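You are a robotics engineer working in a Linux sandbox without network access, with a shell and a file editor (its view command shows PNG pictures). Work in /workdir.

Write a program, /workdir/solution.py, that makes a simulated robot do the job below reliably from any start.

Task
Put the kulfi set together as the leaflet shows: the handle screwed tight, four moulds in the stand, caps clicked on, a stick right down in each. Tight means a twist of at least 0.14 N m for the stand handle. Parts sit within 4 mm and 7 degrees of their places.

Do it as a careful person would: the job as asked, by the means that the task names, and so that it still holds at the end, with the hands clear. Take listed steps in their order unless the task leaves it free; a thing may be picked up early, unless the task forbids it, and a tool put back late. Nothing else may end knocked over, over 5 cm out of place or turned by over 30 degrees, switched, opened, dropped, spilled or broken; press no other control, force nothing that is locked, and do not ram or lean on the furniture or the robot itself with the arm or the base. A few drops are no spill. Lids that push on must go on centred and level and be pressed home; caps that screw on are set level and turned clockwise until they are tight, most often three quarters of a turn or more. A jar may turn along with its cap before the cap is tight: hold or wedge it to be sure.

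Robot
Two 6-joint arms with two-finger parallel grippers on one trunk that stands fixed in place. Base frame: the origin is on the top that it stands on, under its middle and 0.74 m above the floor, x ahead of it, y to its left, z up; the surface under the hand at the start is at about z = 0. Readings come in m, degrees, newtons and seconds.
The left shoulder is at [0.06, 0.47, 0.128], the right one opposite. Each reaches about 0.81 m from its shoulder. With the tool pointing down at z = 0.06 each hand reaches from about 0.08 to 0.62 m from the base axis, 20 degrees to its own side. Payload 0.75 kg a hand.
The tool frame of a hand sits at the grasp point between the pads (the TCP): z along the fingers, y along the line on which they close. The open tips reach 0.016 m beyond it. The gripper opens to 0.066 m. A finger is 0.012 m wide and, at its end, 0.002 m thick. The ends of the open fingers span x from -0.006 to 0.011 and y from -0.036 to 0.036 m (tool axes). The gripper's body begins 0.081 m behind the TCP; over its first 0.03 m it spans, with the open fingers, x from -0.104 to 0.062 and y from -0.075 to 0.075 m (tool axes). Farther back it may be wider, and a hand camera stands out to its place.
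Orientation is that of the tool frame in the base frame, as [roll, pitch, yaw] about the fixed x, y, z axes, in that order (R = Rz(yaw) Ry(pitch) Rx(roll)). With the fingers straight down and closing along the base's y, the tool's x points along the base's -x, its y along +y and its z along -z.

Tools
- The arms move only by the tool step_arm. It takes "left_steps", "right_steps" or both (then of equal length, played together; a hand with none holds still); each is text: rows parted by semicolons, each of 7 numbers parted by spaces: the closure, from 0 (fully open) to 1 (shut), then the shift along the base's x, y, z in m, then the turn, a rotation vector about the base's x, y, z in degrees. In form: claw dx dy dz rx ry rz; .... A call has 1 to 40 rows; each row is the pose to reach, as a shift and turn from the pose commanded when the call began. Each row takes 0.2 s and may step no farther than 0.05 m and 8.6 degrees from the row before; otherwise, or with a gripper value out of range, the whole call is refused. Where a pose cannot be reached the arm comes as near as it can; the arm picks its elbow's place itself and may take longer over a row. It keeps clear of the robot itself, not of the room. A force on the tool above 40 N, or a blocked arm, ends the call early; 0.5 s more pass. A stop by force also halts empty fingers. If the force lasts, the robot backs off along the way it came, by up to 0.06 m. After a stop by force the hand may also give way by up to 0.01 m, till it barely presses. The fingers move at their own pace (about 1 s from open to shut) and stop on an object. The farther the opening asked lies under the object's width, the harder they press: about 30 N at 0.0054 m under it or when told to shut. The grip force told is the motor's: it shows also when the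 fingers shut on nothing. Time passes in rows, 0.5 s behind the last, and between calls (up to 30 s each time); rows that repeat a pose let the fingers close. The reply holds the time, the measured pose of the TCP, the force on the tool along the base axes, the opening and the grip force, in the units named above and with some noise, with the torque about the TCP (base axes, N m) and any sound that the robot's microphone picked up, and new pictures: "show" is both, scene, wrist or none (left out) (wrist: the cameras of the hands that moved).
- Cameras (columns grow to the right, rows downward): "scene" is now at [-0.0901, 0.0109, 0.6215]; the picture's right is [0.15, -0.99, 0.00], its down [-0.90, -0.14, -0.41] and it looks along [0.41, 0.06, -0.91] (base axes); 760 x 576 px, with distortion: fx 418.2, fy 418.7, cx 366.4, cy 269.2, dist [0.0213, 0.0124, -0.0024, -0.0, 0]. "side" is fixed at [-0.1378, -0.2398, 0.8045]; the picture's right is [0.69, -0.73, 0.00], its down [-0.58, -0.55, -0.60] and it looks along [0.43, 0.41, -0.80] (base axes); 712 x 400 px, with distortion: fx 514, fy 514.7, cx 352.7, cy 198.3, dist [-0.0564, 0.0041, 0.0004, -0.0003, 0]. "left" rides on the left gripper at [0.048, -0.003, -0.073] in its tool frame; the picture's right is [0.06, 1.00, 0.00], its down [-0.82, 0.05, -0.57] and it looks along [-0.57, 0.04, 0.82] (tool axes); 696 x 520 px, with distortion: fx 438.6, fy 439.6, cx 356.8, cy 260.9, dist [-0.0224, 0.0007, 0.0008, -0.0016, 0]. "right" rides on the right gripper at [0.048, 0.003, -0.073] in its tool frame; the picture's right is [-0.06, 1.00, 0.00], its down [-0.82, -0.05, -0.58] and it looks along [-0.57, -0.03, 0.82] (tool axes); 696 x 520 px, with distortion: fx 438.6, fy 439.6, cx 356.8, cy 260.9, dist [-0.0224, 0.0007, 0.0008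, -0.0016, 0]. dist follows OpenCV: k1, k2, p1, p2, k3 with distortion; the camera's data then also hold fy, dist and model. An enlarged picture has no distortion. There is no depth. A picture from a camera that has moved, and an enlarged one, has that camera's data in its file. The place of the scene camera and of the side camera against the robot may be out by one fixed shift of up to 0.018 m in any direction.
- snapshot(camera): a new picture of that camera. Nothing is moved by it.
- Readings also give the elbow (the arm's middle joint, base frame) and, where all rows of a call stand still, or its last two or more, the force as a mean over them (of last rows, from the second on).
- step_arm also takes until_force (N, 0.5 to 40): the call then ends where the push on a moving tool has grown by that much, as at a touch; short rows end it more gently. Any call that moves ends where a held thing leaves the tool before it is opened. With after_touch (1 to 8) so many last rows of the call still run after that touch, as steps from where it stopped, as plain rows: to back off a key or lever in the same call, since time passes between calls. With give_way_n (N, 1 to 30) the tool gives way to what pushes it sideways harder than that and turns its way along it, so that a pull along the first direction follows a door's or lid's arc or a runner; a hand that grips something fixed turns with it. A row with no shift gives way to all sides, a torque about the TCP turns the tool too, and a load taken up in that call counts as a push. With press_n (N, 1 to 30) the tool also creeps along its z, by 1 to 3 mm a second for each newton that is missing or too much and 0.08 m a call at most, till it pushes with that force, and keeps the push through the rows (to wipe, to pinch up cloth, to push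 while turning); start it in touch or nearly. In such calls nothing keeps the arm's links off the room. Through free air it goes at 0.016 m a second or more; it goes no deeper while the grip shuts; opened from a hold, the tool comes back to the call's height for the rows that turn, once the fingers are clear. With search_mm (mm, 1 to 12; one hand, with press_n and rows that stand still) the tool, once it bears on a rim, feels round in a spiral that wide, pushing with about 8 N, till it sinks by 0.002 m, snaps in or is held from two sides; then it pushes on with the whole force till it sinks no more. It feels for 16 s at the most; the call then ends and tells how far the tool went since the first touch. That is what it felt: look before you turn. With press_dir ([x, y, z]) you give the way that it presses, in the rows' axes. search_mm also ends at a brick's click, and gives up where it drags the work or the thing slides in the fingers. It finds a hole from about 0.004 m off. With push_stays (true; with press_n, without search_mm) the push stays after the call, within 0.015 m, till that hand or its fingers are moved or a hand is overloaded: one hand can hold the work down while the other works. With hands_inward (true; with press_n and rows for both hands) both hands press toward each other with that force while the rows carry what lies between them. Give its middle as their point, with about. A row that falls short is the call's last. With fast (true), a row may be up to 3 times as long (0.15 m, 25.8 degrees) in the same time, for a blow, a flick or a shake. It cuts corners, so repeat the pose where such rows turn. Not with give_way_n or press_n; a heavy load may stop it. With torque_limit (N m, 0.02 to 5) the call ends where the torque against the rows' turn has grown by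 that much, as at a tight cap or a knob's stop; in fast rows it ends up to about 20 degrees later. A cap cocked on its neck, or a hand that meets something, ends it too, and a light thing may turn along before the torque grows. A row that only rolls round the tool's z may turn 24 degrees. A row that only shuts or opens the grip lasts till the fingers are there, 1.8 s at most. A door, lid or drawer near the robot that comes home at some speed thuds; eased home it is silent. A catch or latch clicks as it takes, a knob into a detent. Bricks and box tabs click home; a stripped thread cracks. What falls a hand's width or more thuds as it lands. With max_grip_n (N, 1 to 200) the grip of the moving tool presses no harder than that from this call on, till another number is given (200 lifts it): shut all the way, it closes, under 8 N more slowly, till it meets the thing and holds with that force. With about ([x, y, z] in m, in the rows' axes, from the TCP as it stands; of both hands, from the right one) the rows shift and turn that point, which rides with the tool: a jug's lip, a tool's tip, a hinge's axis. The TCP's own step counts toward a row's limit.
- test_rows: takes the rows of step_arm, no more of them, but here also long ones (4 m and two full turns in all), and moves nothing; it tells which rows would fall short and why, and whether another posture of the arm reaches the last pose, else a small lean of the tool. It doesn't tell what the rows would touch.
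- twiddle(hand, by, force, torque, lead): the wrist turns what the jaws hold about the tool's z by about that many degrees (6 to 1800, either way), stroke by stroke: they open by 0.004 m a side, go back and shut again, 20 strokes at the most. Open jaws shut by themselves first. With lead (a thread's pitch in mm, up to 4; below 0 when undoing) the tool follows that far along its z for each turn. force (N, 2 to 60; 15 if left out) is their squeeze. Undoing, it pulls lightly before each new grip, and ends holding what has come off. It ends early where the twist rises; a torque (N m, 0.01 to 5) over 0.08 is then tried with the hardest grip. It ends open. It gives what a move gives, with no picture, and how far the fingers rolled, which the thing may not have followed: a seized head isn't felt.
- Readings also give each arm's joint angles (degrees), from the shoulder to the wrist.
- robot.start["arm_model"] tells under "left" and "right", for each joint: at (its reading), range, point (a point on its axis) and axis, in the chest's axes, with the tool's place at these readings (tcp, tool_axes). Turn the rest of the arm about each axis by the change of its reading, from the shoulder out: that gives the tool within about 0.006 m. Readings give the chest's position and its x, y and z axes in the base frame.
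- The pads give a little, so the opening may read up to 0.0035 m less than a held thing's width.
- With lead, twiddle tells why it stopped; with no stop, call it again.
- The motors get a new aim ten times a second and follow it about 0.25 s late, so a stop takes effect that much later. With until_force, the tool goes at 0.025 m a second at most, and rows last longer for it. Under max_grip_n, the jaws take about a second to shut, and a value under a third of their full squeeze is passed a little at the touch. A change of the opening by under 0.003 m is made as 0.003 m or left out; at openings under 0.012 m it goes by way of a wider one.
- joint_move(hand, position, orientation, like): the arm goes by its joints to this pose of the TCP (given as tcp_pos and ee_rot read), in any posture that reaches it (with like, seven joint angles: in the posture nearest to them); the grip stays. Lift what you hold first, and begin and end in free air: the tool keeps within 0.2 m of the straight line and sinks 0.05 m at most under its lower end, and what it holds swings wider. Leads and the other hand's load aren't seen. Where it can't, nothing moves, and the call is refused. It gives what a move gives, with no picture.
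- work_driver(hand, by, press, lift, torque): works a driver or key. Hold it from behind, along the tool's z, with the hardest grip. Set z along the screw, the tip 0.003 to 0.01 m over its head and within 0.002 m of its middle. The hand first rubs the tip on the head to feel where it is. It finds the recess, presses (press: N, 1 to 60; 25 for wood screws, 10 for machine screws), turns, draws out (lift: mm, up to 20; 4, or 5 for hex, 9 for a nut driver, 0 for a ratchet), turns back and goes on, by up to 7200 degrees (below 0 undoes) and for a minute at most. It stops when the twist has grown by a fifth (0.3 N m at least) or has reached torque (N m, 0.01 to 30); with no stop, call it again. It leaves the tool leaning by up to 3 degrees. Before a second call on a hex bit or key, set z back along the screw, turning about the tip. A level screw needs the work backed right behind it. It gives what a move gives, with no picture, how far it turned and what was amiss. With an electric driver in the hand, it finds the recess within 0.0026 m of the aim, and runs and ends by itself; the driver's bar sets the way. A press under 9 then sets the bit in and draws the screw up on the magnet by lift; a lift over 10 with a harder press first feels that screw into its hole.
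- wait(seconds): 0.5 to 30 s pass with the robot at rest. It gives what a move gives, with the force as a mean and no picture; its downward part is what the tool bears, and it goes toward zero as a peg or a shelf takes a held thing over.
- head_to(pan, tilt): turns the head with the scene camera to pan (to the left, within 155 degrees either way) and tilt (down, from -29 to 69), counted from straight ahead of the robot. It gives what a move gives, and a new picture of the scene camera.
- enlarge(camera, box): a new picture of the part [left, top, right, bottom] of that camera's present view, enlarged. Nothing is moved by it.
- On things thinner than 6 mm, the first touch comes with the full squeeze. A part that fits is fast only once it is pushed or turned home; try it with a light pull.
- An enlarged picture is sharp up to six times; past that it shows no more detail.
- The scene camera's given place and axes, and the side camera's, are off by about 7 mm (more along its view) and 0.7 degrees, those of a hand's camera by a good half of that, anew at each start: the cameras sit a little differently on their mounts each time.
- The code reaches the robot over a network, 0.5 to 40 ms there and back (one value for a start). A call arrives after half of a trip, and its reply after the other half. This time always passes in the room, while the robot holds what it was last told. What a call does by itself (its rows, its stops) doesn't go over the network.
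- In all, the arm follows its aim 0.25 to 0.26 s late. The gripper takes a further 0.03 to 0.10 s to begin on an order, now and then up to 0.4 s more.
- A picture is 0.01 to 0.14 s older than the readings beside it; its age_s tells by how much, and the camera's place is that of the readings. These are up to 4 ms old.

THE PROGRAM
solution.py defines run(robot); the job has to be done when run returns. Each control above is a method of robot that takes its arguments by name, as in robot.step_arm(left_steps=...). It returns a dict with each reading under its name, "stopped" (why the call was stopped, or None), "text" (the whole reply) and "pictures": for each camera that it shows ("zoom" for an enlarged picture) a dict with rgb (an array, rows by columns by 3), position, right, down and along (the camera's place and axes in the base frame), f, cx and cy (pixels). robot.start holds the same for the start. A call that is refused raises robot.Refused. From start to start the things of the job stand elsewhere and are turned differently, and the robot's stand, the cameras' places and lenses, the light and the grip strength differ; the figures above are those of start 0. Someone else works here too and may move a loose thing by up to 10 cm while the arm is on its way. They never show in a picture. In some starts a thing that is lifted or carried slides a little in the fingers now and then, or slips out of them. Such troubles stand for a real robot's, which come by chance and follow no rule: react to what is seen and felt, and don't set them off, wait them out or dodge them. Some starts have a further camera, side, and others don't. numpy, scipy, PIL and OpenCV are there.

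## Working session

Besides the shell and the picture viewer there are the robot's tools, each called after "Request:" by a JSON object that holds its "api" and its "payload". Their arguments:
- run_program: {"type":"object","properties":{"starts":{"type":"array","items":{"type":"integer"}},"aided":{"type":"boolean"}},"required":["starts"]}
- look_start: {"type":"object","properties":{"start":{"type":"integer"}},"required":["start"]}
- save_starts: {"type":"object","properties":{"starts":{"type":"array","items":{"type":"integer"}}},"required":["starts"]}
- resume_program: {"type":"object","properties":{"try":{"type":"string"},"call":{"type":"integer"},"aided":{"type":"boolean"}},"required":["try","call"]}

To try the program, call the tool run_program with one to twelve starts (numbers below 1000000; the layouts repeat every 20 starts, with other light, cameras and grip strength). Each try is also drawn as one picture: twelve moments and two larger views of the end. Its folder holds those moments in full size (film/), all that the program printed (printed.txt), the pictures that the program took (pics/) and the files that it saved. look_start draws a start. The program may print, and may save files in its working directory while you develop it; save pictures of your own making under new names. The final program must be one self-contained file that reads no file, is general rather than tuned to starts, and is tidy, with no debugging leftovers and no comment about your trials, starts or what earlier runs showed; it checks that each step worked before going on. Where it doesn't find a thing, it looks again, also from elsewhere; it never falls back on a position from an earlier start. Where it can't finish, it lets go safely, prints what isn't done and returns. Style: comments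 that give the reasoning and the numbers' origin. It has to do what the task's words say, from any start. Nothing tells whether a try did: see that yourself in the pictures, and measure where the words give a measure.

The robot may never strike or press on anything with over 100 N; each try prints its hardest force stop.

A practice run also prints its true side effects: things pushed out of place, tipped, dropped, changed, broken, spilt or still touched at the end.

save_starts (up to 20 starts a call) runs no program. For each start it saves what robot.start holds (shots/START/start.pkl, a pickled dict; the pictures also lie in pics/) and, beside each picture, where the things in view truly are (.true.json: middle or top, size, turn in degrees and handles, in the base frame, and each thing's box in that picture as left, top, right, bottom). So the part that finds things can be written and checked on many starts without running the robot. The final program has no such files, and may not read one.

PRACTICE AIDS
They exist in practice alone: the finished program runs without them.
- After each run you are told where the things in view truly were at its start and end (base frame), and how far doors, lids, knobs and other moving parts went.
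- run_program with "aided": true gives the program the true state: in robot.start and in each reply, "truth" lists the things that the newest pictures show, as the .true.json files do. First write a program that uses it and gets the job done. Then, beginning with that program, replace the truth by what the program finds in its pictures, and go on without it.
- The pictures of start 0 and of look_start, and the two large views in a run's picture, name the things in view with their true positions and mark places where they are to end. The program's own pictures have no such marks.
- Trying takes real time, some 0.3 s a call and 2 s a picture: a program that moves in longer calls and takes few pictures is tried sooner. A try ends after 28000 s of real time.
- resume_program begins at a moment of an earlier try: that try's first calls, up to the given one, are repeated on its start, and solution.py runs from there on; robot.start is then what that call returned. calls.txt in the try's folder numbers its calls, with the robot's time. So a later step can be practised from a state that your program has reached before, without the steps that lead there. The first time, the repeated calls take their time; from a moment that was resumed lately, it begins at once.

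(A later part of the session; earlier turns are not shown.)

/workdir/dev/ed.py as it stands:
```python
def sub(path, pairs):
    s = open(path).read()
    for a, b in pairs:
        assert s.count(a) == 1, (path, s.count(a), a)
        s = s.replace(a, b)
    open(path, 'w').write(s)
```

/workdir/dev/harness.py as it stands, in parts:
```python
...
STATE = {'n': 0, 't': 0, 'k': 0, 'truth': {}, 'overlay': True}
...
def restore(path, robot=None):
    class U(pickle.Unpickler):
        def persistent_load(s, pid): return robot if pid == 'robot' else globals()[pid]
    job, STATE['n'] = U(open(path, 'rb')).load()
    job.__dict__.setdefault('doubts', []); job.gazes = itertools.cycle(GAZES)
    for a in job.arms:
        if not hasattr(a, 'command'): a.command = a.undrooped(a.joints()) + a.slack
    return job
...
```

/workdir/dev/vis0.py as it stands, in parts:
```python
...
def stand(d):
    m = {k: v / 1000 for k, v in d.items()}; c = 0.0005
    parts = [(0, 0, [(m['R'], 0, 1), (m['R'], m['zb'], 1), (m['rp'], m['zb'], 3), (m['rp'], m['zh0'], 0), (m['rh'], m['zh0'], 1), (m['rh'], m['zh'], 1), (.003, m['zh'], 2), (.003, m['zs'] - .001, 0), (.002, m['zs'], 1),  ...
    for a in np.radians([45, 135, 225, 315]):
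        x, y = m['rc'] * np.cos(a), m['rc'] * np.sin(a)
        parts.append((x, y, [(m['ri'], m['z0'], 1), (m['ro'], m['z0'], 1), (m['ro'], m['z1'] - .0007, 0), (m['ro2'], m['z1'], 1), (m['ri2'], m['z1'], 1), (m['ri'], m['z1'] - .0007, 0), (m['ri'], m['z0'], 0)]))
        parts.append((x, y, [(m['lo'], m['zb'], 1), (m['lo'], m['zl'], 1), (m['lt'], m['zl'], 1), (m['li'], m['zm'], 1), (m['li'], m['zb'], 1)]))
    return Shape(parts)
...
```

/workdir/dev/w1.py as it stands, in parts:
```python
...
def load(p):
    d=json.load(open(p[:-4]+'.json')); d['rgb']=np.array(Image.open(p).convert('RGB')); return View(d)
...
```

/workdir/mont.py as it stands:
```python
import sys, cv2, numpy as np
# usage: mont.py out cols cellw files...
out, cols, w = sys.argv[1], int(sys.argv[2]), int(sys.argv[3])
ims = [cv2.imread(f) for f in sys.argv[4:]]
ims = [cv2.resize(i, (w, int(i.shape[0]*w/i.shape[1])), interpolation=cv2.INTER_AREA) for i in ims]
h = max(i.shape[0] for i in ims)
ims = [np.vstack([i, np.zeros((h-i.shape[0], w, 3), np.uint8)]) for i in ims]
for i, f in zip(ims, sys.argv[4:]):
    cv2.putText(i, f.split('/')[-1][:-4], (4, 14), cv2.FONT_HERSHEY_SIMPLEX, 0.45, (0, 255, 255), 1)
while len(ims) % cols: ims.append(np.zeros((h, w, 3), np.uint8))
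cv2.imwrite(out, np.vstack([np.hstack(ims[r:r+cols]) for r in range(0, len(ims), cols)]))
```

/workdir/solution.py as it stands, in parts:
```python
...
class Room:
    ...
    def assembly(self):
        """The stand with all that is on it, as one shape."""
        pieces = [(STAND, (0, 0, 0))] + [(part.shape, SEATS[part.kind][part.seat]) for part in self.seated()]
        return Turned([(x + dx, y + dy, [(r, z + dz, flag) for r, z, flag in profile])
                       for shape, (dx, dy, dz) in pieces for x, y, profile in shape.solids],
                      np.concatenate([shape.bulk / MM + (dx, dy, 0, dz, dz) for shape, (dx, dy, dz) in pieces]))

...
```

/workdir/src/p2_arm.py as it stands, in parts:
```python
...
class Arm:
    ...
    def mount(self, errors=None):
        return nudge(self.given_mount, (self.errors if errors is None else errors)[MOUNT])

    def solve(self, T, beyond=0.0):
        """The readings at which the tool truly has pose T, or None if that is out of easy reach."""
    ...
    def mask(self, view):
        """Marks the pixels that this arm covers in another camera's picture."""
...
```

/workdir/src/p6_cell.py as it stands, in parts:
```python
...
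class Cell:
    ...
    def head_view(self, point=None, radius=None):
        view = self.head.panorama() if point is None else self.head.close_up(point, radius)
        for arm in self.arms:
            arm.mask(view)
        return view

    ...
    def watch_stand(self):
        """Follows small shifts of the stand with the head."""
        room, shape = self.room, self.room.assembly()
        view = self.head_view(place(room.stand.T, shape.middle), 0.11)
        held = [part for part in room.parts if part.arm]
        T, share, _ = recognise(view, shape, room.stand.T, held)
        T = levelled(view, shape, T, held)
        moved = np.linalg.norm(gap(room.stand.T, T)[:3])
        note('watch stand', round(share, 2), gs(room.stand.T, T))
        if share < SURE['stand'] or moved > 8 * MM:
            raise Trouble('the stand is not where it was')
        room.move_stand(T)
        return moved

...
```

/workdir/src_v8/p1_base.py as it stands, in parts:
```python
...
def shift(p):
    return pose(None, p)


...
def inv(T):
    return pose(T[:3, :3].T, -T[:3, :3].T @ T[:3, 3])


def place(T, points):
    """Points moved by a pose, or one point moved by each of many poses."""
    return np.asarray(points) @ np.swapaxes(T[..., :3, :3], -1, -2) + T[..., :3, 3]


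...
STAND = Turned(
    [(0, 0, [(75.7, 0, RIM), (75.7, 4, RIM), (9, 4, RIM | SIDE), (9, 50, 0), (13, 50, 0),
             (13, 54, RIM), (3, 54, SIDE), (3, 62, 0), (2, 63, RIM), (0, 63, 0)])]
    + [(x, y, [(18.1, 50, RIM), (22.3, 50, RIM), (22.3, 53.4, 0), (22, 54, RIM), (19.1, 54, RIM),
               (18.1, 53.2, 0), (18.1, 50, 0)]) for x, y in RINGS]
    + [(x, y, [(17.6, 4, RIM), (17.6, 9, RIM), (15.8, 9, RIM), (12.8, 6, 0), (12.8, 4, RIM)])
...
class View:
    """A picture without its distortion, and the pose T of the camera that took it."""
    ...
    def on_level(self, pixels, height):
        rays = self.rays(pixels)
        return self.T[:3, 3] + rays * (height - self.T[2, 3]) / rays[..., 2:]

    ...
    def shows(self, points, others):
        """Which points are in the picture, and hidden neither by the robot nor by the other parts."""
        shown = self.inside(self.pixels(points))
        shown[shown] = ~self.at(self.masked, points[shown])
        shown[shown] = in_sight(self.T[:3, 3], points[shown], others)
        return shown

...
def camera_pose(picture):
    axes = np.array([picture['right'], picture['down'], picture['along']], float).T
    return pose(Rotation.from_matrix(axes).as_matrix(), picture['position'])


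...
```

View /workdir/m.png

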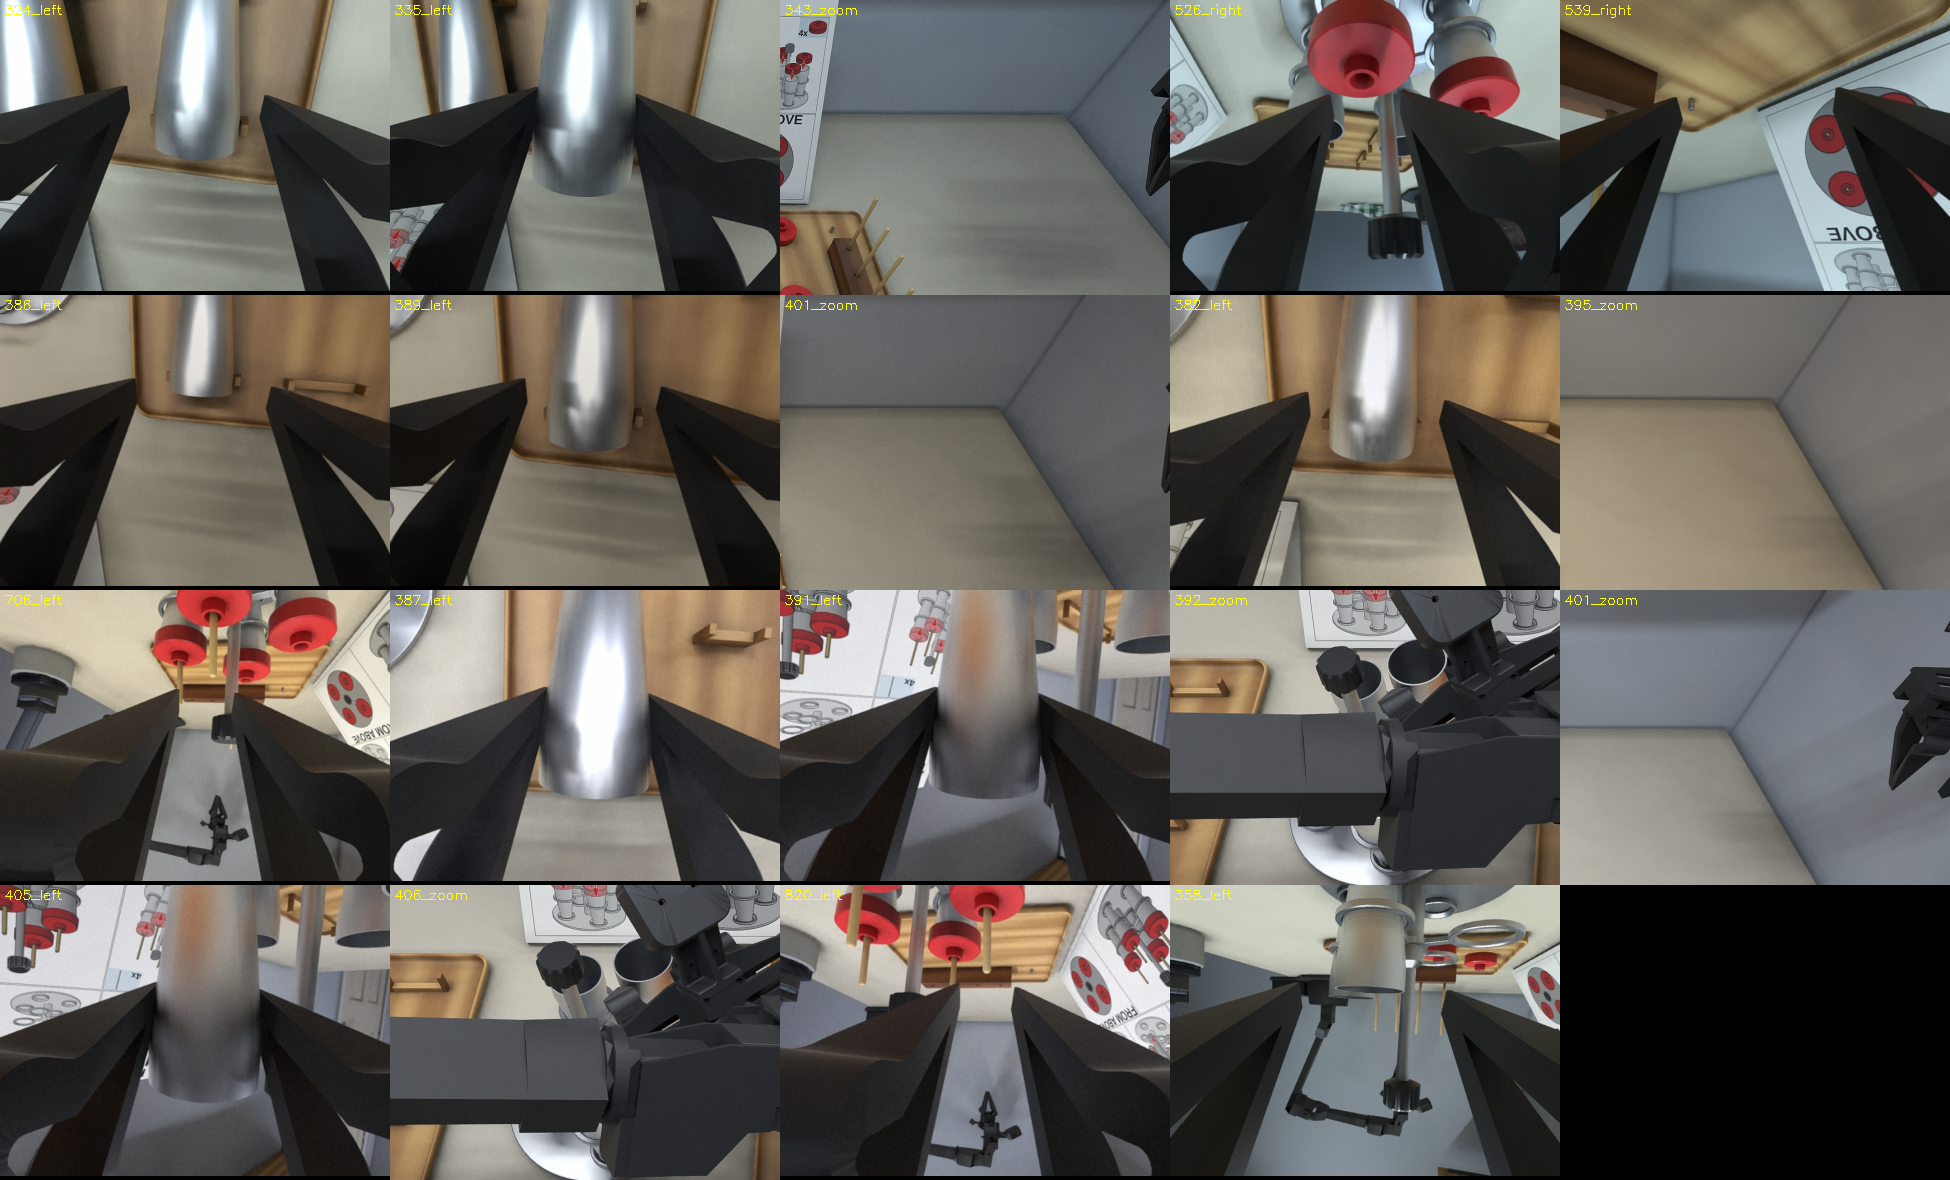

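```bash
cd /workdir && P=runs/042_start410/pics; ls $P | grep png | sed -n '176,200p' | tr '\n' ' '; python3 mont.py m.png 5 390 $P/{745_right,751_right,754_right,755_zoom,774_right,778_right,781_right,787_right,790_right,791_zoom,808_right}.png $(ls $P/*.png | awk -F/ '{n=substr($NF,1,3)+0; if(n>817 && n<862) print}'); sed -n 735,815p runs/042_start410/calls.txt | awk '{printf "%s:%s:%s ", $1,$2,substr($4,1,4)}'
```

```text
817_zoom.png 821_right.png 825_right.png 833_left.png 836_left.png 842_left.png 845_left.png 846_zoom.png 860_left.png 863_zoom.png 864_zoom.png 865_zoom.png 866_zoom.png 867_zoom.png 868_zoom.png 735:1155.8:snap 736:1159.7:step 737:1160.7:wait 738:1160.7:snap 739:1160.8:enla 740:1162.2:step 741:1163.1:step 742:1164.0:step 743:1165.6:step 744:1167.1:step 745:1168.6:step 746:1170.2:step 747:1171.7:step 748:1173.2:step 749:1174.9:step 750:1176.0:step 751:1176.9:step 752:1178.2:step 753:1180.4:step 754:1181.4:wait 755:1181.4:snap 756:1205.8:step 757:1206.7:step 758:1207.5:join 759:1207.5:enla 760:1207.6:enla 761:1207.6:enla 762:1207.7:enla 763:1207.8:enla 764:1207.8:enla 765:1216.3:step 766:1218.1:step 767:1219.1:wait 768:1219.1:snap 769:1222.1:step 770:1223.2:step 771:1224.2:wait 772:1224.2:snap 773:1230.7:step 774:1234.2:step 775:1235.0:join 776:1243.5:step 777:1246.6:step 778:1247.7:wait 779:1247.7:snap 780:1249.7:step 781:1250.7:wait 782:1250.7:snap 783:1252.0:step 784:1253.3:step 785:1254.8:step 786:1256.5:step 787:1257.6:wait 788:1257.6:snap 789:1266.2:step 790:1267.2:wait 791:1267.3:snap 792:1267.3:enla 793:1268.6:step 794:1270.1:step 795:1271.6:step 796:1273.2:step 797:1274.7:step 798:1276.2:step 799:1277.8:step 800:1279.3:step 801:1280.4:step 802:1281.3:step 803:1282.7:step 804:1285.0:step 805:1286.0:wait 806:1286.0:snap 807:1293.3:step 808:1294.1:join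 809:1294.1:enla 810:1294.2:enla 811:1294.2:enla 812:1294.3:enla 813:1294.4:enla 814:1294.4:enla 
```

View /workdir/m.png

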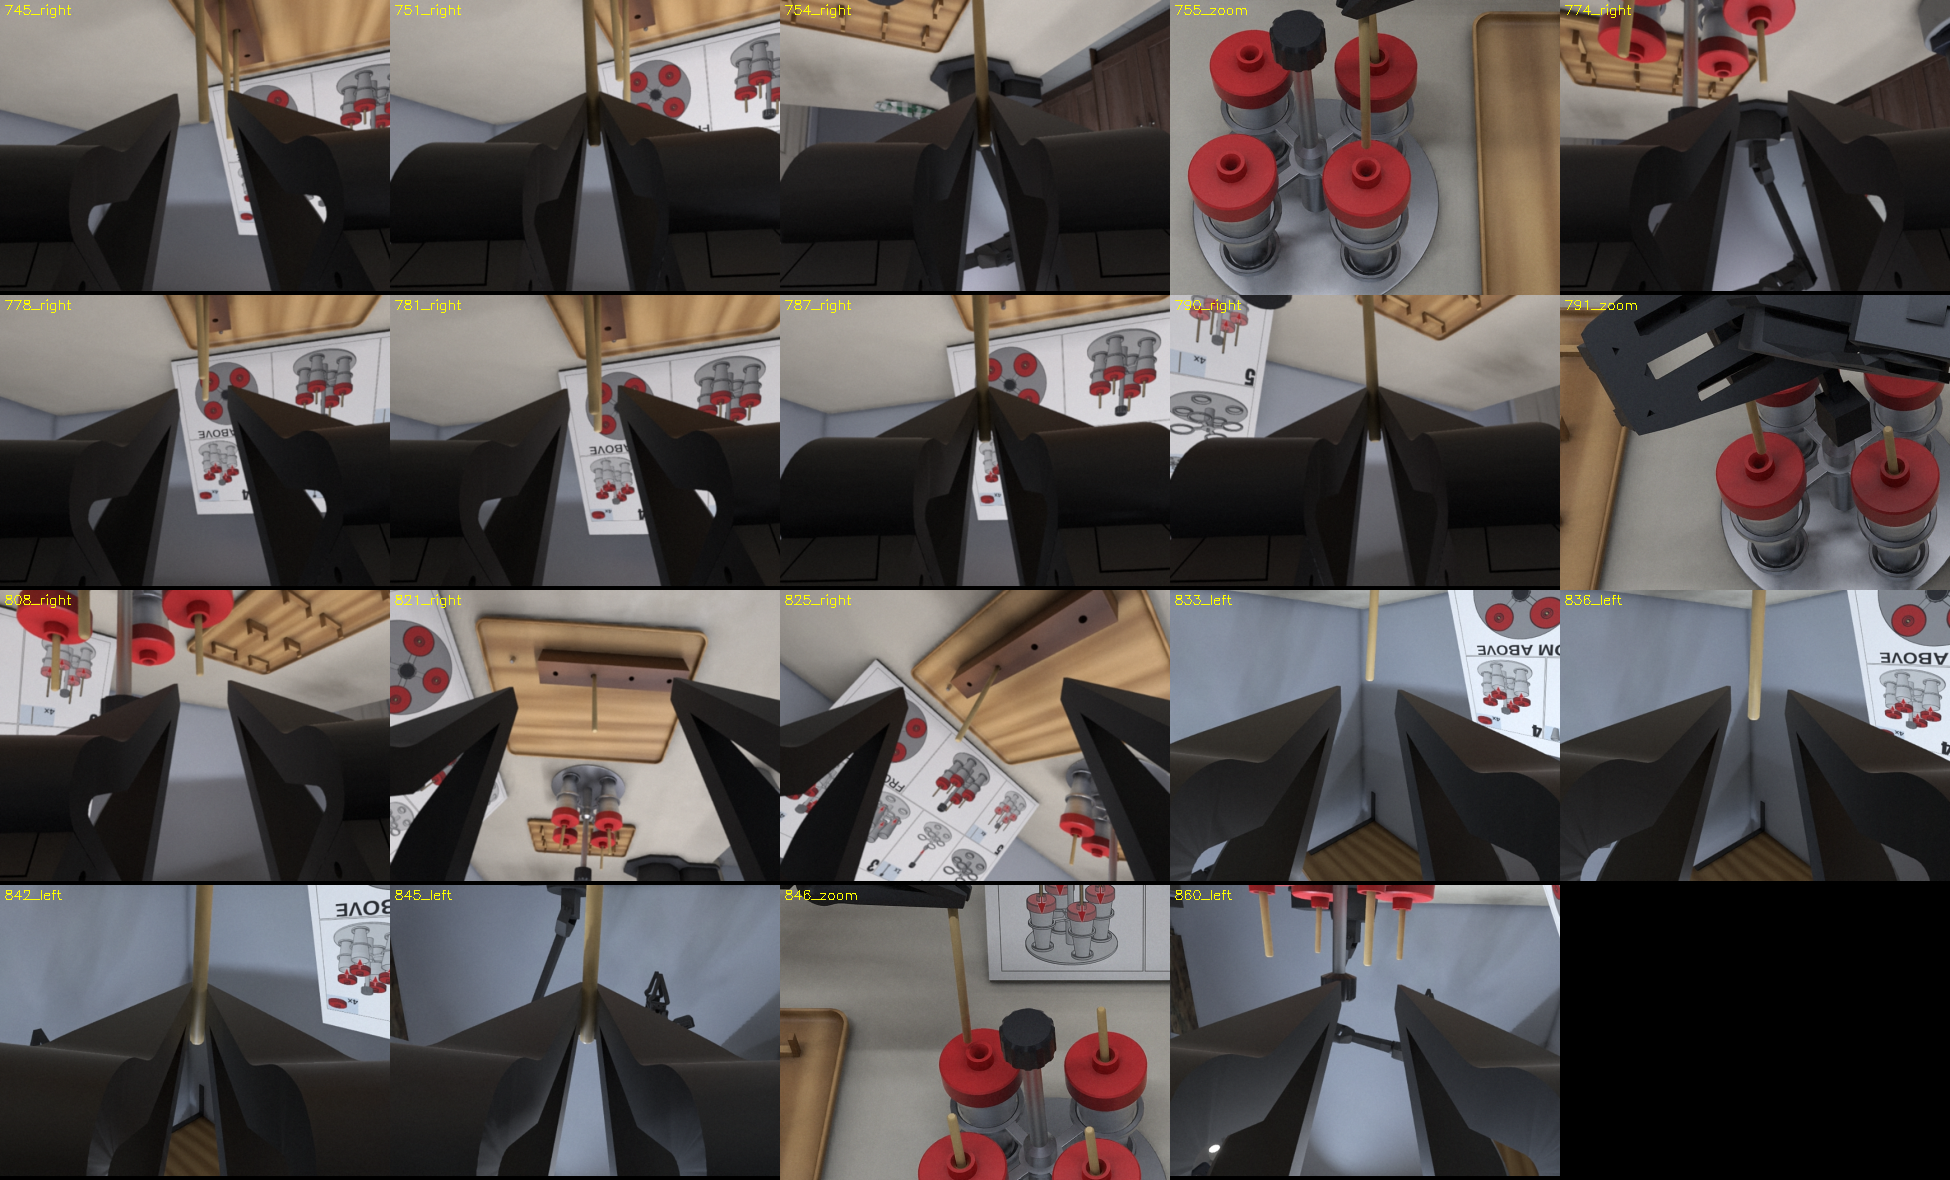

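```bash
cd /workdir && sed -n 1,149p src/p2_arm.py | grep -n "def \|self.link.reading" ; cat src/p4_sense.py | sed -n 1,75p
```

```text
30:def turns(axis, angles):
44:    def __init__(self, link, side):
69:    def read_pose(self):
70:        R = Rotation.from_euler('xyz', self.link.reading[self.side + '_ee_rot'], degrees=True)
71:        return pose(R.as_matrix(), self.link.reading[self.side + '_tcp_pos'])
73:    def joints(self):
75:        if self.known[0] is not self.link.reading:
76:            q = np.array(self.link.reading[self.side + '_joint angles'])[JOINTS] * DEG
80:            self.known = self.link.reading, q + np.linalg.solve(J.T @ J + np.eye(6) / (0.04 * DEG) ** 2, J.T @ miss)
83:    def opening(self):
84:        return self.link.reading[self.side + '_gripper_width']
88:    def chain(self, q):
104:    def jacobian(self, q):
108:    def weight_torques(self, q):
117:    def true_chain(self, q, errors=None):
122:    def tool(self, q=None):
125:    def mount(self, errors=None):
128:    def solve(self, T, beyond=0.0):
147:    def reach(self, T):


# ---------------------------------------------------------------------------------------------
# The head's camera
# ---------------------------------------------------------------------------------------------

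GAZES = [(0, 52), (15, 48), (-15, 48), (0, 44)]     # pan and tilt; the first shows all that the arms reach


class Head:
    """Once it has the table in view the head is left alone, so one calibration serves."""

    def __init__(self, link, pan, tilt):
        self.link = link
        self.whole = View(link.call('head_to', pan=pan, tilt=tilt)['pictures']['scene'])

    def enlarged(self, middle, half):
        half = np.minimum(half, self.whole.size / 2)
        middle = np.clip(middle, half, self.whole.size - half)
        box = [int(round(value)) for value in (*(middle - half), *(middle + half))]
        return self.link.call('enlarge', camera='scene', box=box)['pictures']['zoom']

    def close_up(self, point, radius):
        half = max(radius / self.whole.pixel_size(point), self.whole.size[1] / 12)
        half = half * self.whole.size / self.whole.size[1]
        return View(self.enlarged(self.whole.pixels(point), half), self.whole.T)

    def panorama(self):
        """The table in one sharp picture, pieced together from six enlarged ones."""
        f, size = 2.8 * self.whole.f[0], (self.whole.size * (2.8, 1.8)).astype(int)
        total, weights = 0, 1e-6
        for middle in itertools.product((0.18, 0.5, 0.82), (0.345, 0.655)):
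            tile = self.enlarged(middle * self.whole.size, 0.18 * self.whole.size)
            scale = f / tile['f']
            warp = np.c_[scale * np.eye(2), size / 2 - scale * np.array([tile['cx'], tile['cy']])]
            rows, columns = (np.minimum(np.arange(n), np.arange(n)[::-1]) for n in tile['rgb'].shape[:2])
            weight = cv2.warpAffine(np.outer(rows, columns).astype(np.float32), warp, tuple(map(int, size)))[..., None]
            total += weight * cv2.warpAffine(tile['rgb'], warp, tuple(map(int, size)), flags=cv2.INTER_CUBIC)
            weights += weight
        view = View({'rgb': total / weights, 'f': f, 'cx': size[0] / 2, 'cy': size[1] / 2}, self.whole.T)
        view.masked = weights[..., 0] < 200     # the blank margin and the tiles' outermost pixels
        return view

    def calibrate(self, stand):
        """Moves the camera to where it sees the stand in the place that the arms found for it."""
        view = self.close_up(stand.centre(), 0.1)
        guess = search(view, STAND, [stand.T @ spin(a * DEG) for a in (-3, 0, 3)], 150, level=False)[0]
        trust = belief(15 * MM, 15 * MM, 0.7 * DEG, 0.7 * DEG, pivot=view.T[:3, 3] - stand.T[:3, 3])
        seen, share, _ = fit([view], STAND, guess, trust, expected=stand.T, blurs=(8, 6, 4, 3, 2, 1.5, 1, 1))
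        if share < 0.55:
            raise Trouble('the head does not see the stand where the hands saw it')
        self.whole.T = stand.T @ inv(seen) @ self.whole.T


# ---------------------------------------------------------------------------------------------
# Calibration of the arms: the stand, seen from many postures, has to come out in one place
# ---------------------------------------------------------------------------------------------

FINGERTIPS = np.array([4, 0, 10]) * MM
SIGHTING_ERROR = np.repeat([0.4 * MM, 0.15 * DEG], 3)


def viewpoints(room, arm, target, nearest):
    """Postures that show the target to the hand's camera from all sides, from this far or a bit more."""
    towards, postures = heading_of(target - arm.shoulder), []
    for _ in range(4000):
        heading, tilt, roll, distance = room.random.uniform([-50, 0, -110, nearest], [50, 60, 110, nearest + 0.1])
        R = hand_axes(towards + heading * DEG, tilt * DEG) @ rot(roll * DEG * Z)
        sight = R @ rot(-25 * DEG * Y) @ Z     # passes between the open fingertips
        q = arm.solve(pose(R, target - distance * sight - R @ arm.given_mount[:3, 3]))
        # The arm may not be calibrated yet, so it keeps three times the usual room, and out from behind.
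        if sight[2] < -0.5 and q is not None and abs(q[0]) < 110 * DEG and room.clearance(arm, q, OPEN)[0] > 3 * WIDE:
            postures.append(q)
            if len(postures) == 60:
                break
```

```bash
cd /workdir && cat > /tmp/h.py <<'E'
import sys,os,glob,json; os.chdir('/tmp'); sys.path.insert(0,'/workdir/dev')
from harness import *
from PIL import Image
STATE['overlay']=False
job=restore('/workdir/runs/040_start402/ck_506.pkl') if os.path.exists('/workdir/runs/040_start402/ck_506.pkl') else restore('/workdir/dev/ck402.pkl')
room=job.room
def pic(p):
    d=json.load(open(p[:-4]+'.json')); d['rgb']=np.array(Image.open(p).convert('RGB')); return d
for run in sorted(glob.glob('/workdir/runs/042_start*')+glob.glob('/workdir/runs/037_start*')):
    P=sorted(glob.glob(run+'/pics/*.png'),key=lambda p:int(os.path.basename(p).split('_')[0])); out=[]
    for a,b,c in zip(P,P[1:],P[2:]):
        if b.endswith('zoom.png') and not a.endswith(('zoom.png','scene.png')) and int(os.path.basename(b)[:3])==int(os.path.basename(a)[:3])+1:
            d=pic(b); view=View(d)
            if d['f']>1900: continue
            side=a.split('_')[-1][:-4]; arm=job.arms[side=='right']; arm.errors*=0
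            tool=camera_pose(pic(a))@inv(arm.mount()); q=arm.solve(tool)
            if q is None: out.append('?'); continue
            arm.joints=lambda q=q:q; arm.opening=lambda:0.038
            arm.mask(view)
            mid=view.on_level(view.size/2,0.0875); T=shift(mid*(1,1,0))
            out.append(f"{os.path.basename(b)[:3]}:{view.shows(place(T,STAND.skin),()).mean():.2f}")
    print(run[-12:],*out,flush=True)
E
python3 /tmp/h.py
```

```text
037_start400 279:0.55 309:0.99 334:0.84 383:0.99
037_start401 279:0.98 305:0.52 334:0.98 359:0.13
037_start402 258:0.98 286:0.99 315:0.30 386:0.99
037_start403 279:0.63 305:0.99 330:0.99 363:0.21
037_start404 313:0.66 339:1.00 364:1.00 391:0.22
037_start405 274:0.98 300:0.47 325:0.98 349:0.07
037_start406 280:0.63 309:0.99 333:0.99 385:0.99
037_start407 279:0.49 307:0.99 333:0.99 383:0.98
037_start408 281:1.00 305:0.79 331:0.55 381:0.99
037_start409 282:0.47 312:0.98 338:0.98 388:0.98 592:1.00 619:0.83 649:0.93 679:1.00
042_start410 303:0.99 333:0.81 370:0.14 433:0.99
042_start411 273:0.57 305:0.99 378:0.99 418:0.11
042_start412 308:0.43 338:0.98 369:0.15 421:0.98
042_start413 306:0.98 337:0.97 366:0.73 427:0.98
042_start414 300:0.97 330:0.49 362:0.97 392:0.01 406:0.00 421:0.07
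042_start415 299:0.54 329:0.99 358:0.14 422:0.99
042_start416 300:0.47 414:0.09
042_start417 309:0.20 343:1.00 384:0.99 443:0.99
042_start418 315:0.55 348:0.28 380:0.99 440:0.99 689:0.99 722:0.86 759:0.93 792:1.00
042_start419 299:0.50 329:0.99 362:0.99 420:0.99
```

```bash
cd /workdir && cat > /tmp/e.py <<'E'
import sys; sys.path.insert(0,'/workdir/dev')
from ed import sub
sub('src/p6_cell.py', [('''        """Follows small shifts of the stand with the head."""
        room, shape = self.room, self.room.assembly()
        view = self.head_view(place(room.stand.T, shape.middle), 0.11)
''','''        """Follows small shifts of the stand with the head; returns how far it has moved."""
        room, shape = self.room, self.room.assembly()
        view = self.head_view(place(room.stand.T, shape.middle), 0.11)
        if view.shows(place(room.stand.T, STAND.skin), ()).mean() < 0.1:
            return 0    # with an arm right in front of it, the last look has to do
''')])
E
python3 /tmp/e.py && python3 dev/build.py && cp solution.py solution_043.py && diff solution_042.py solution.py; python3 -c "import solution"
```

```text
2237 lines; long: []
1611c1611
<         """Follows small shifts of the stand with the head."""
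---
>         """Follows small shifts of the stand with the head; returns how far it has moved."""
1613a1614,1615
>         if view.shows(place(room.stand.T, STAND.skin), ()).mean() < 0.1:
>             return 0    # with an arm right in front of it, the last look has to do
```

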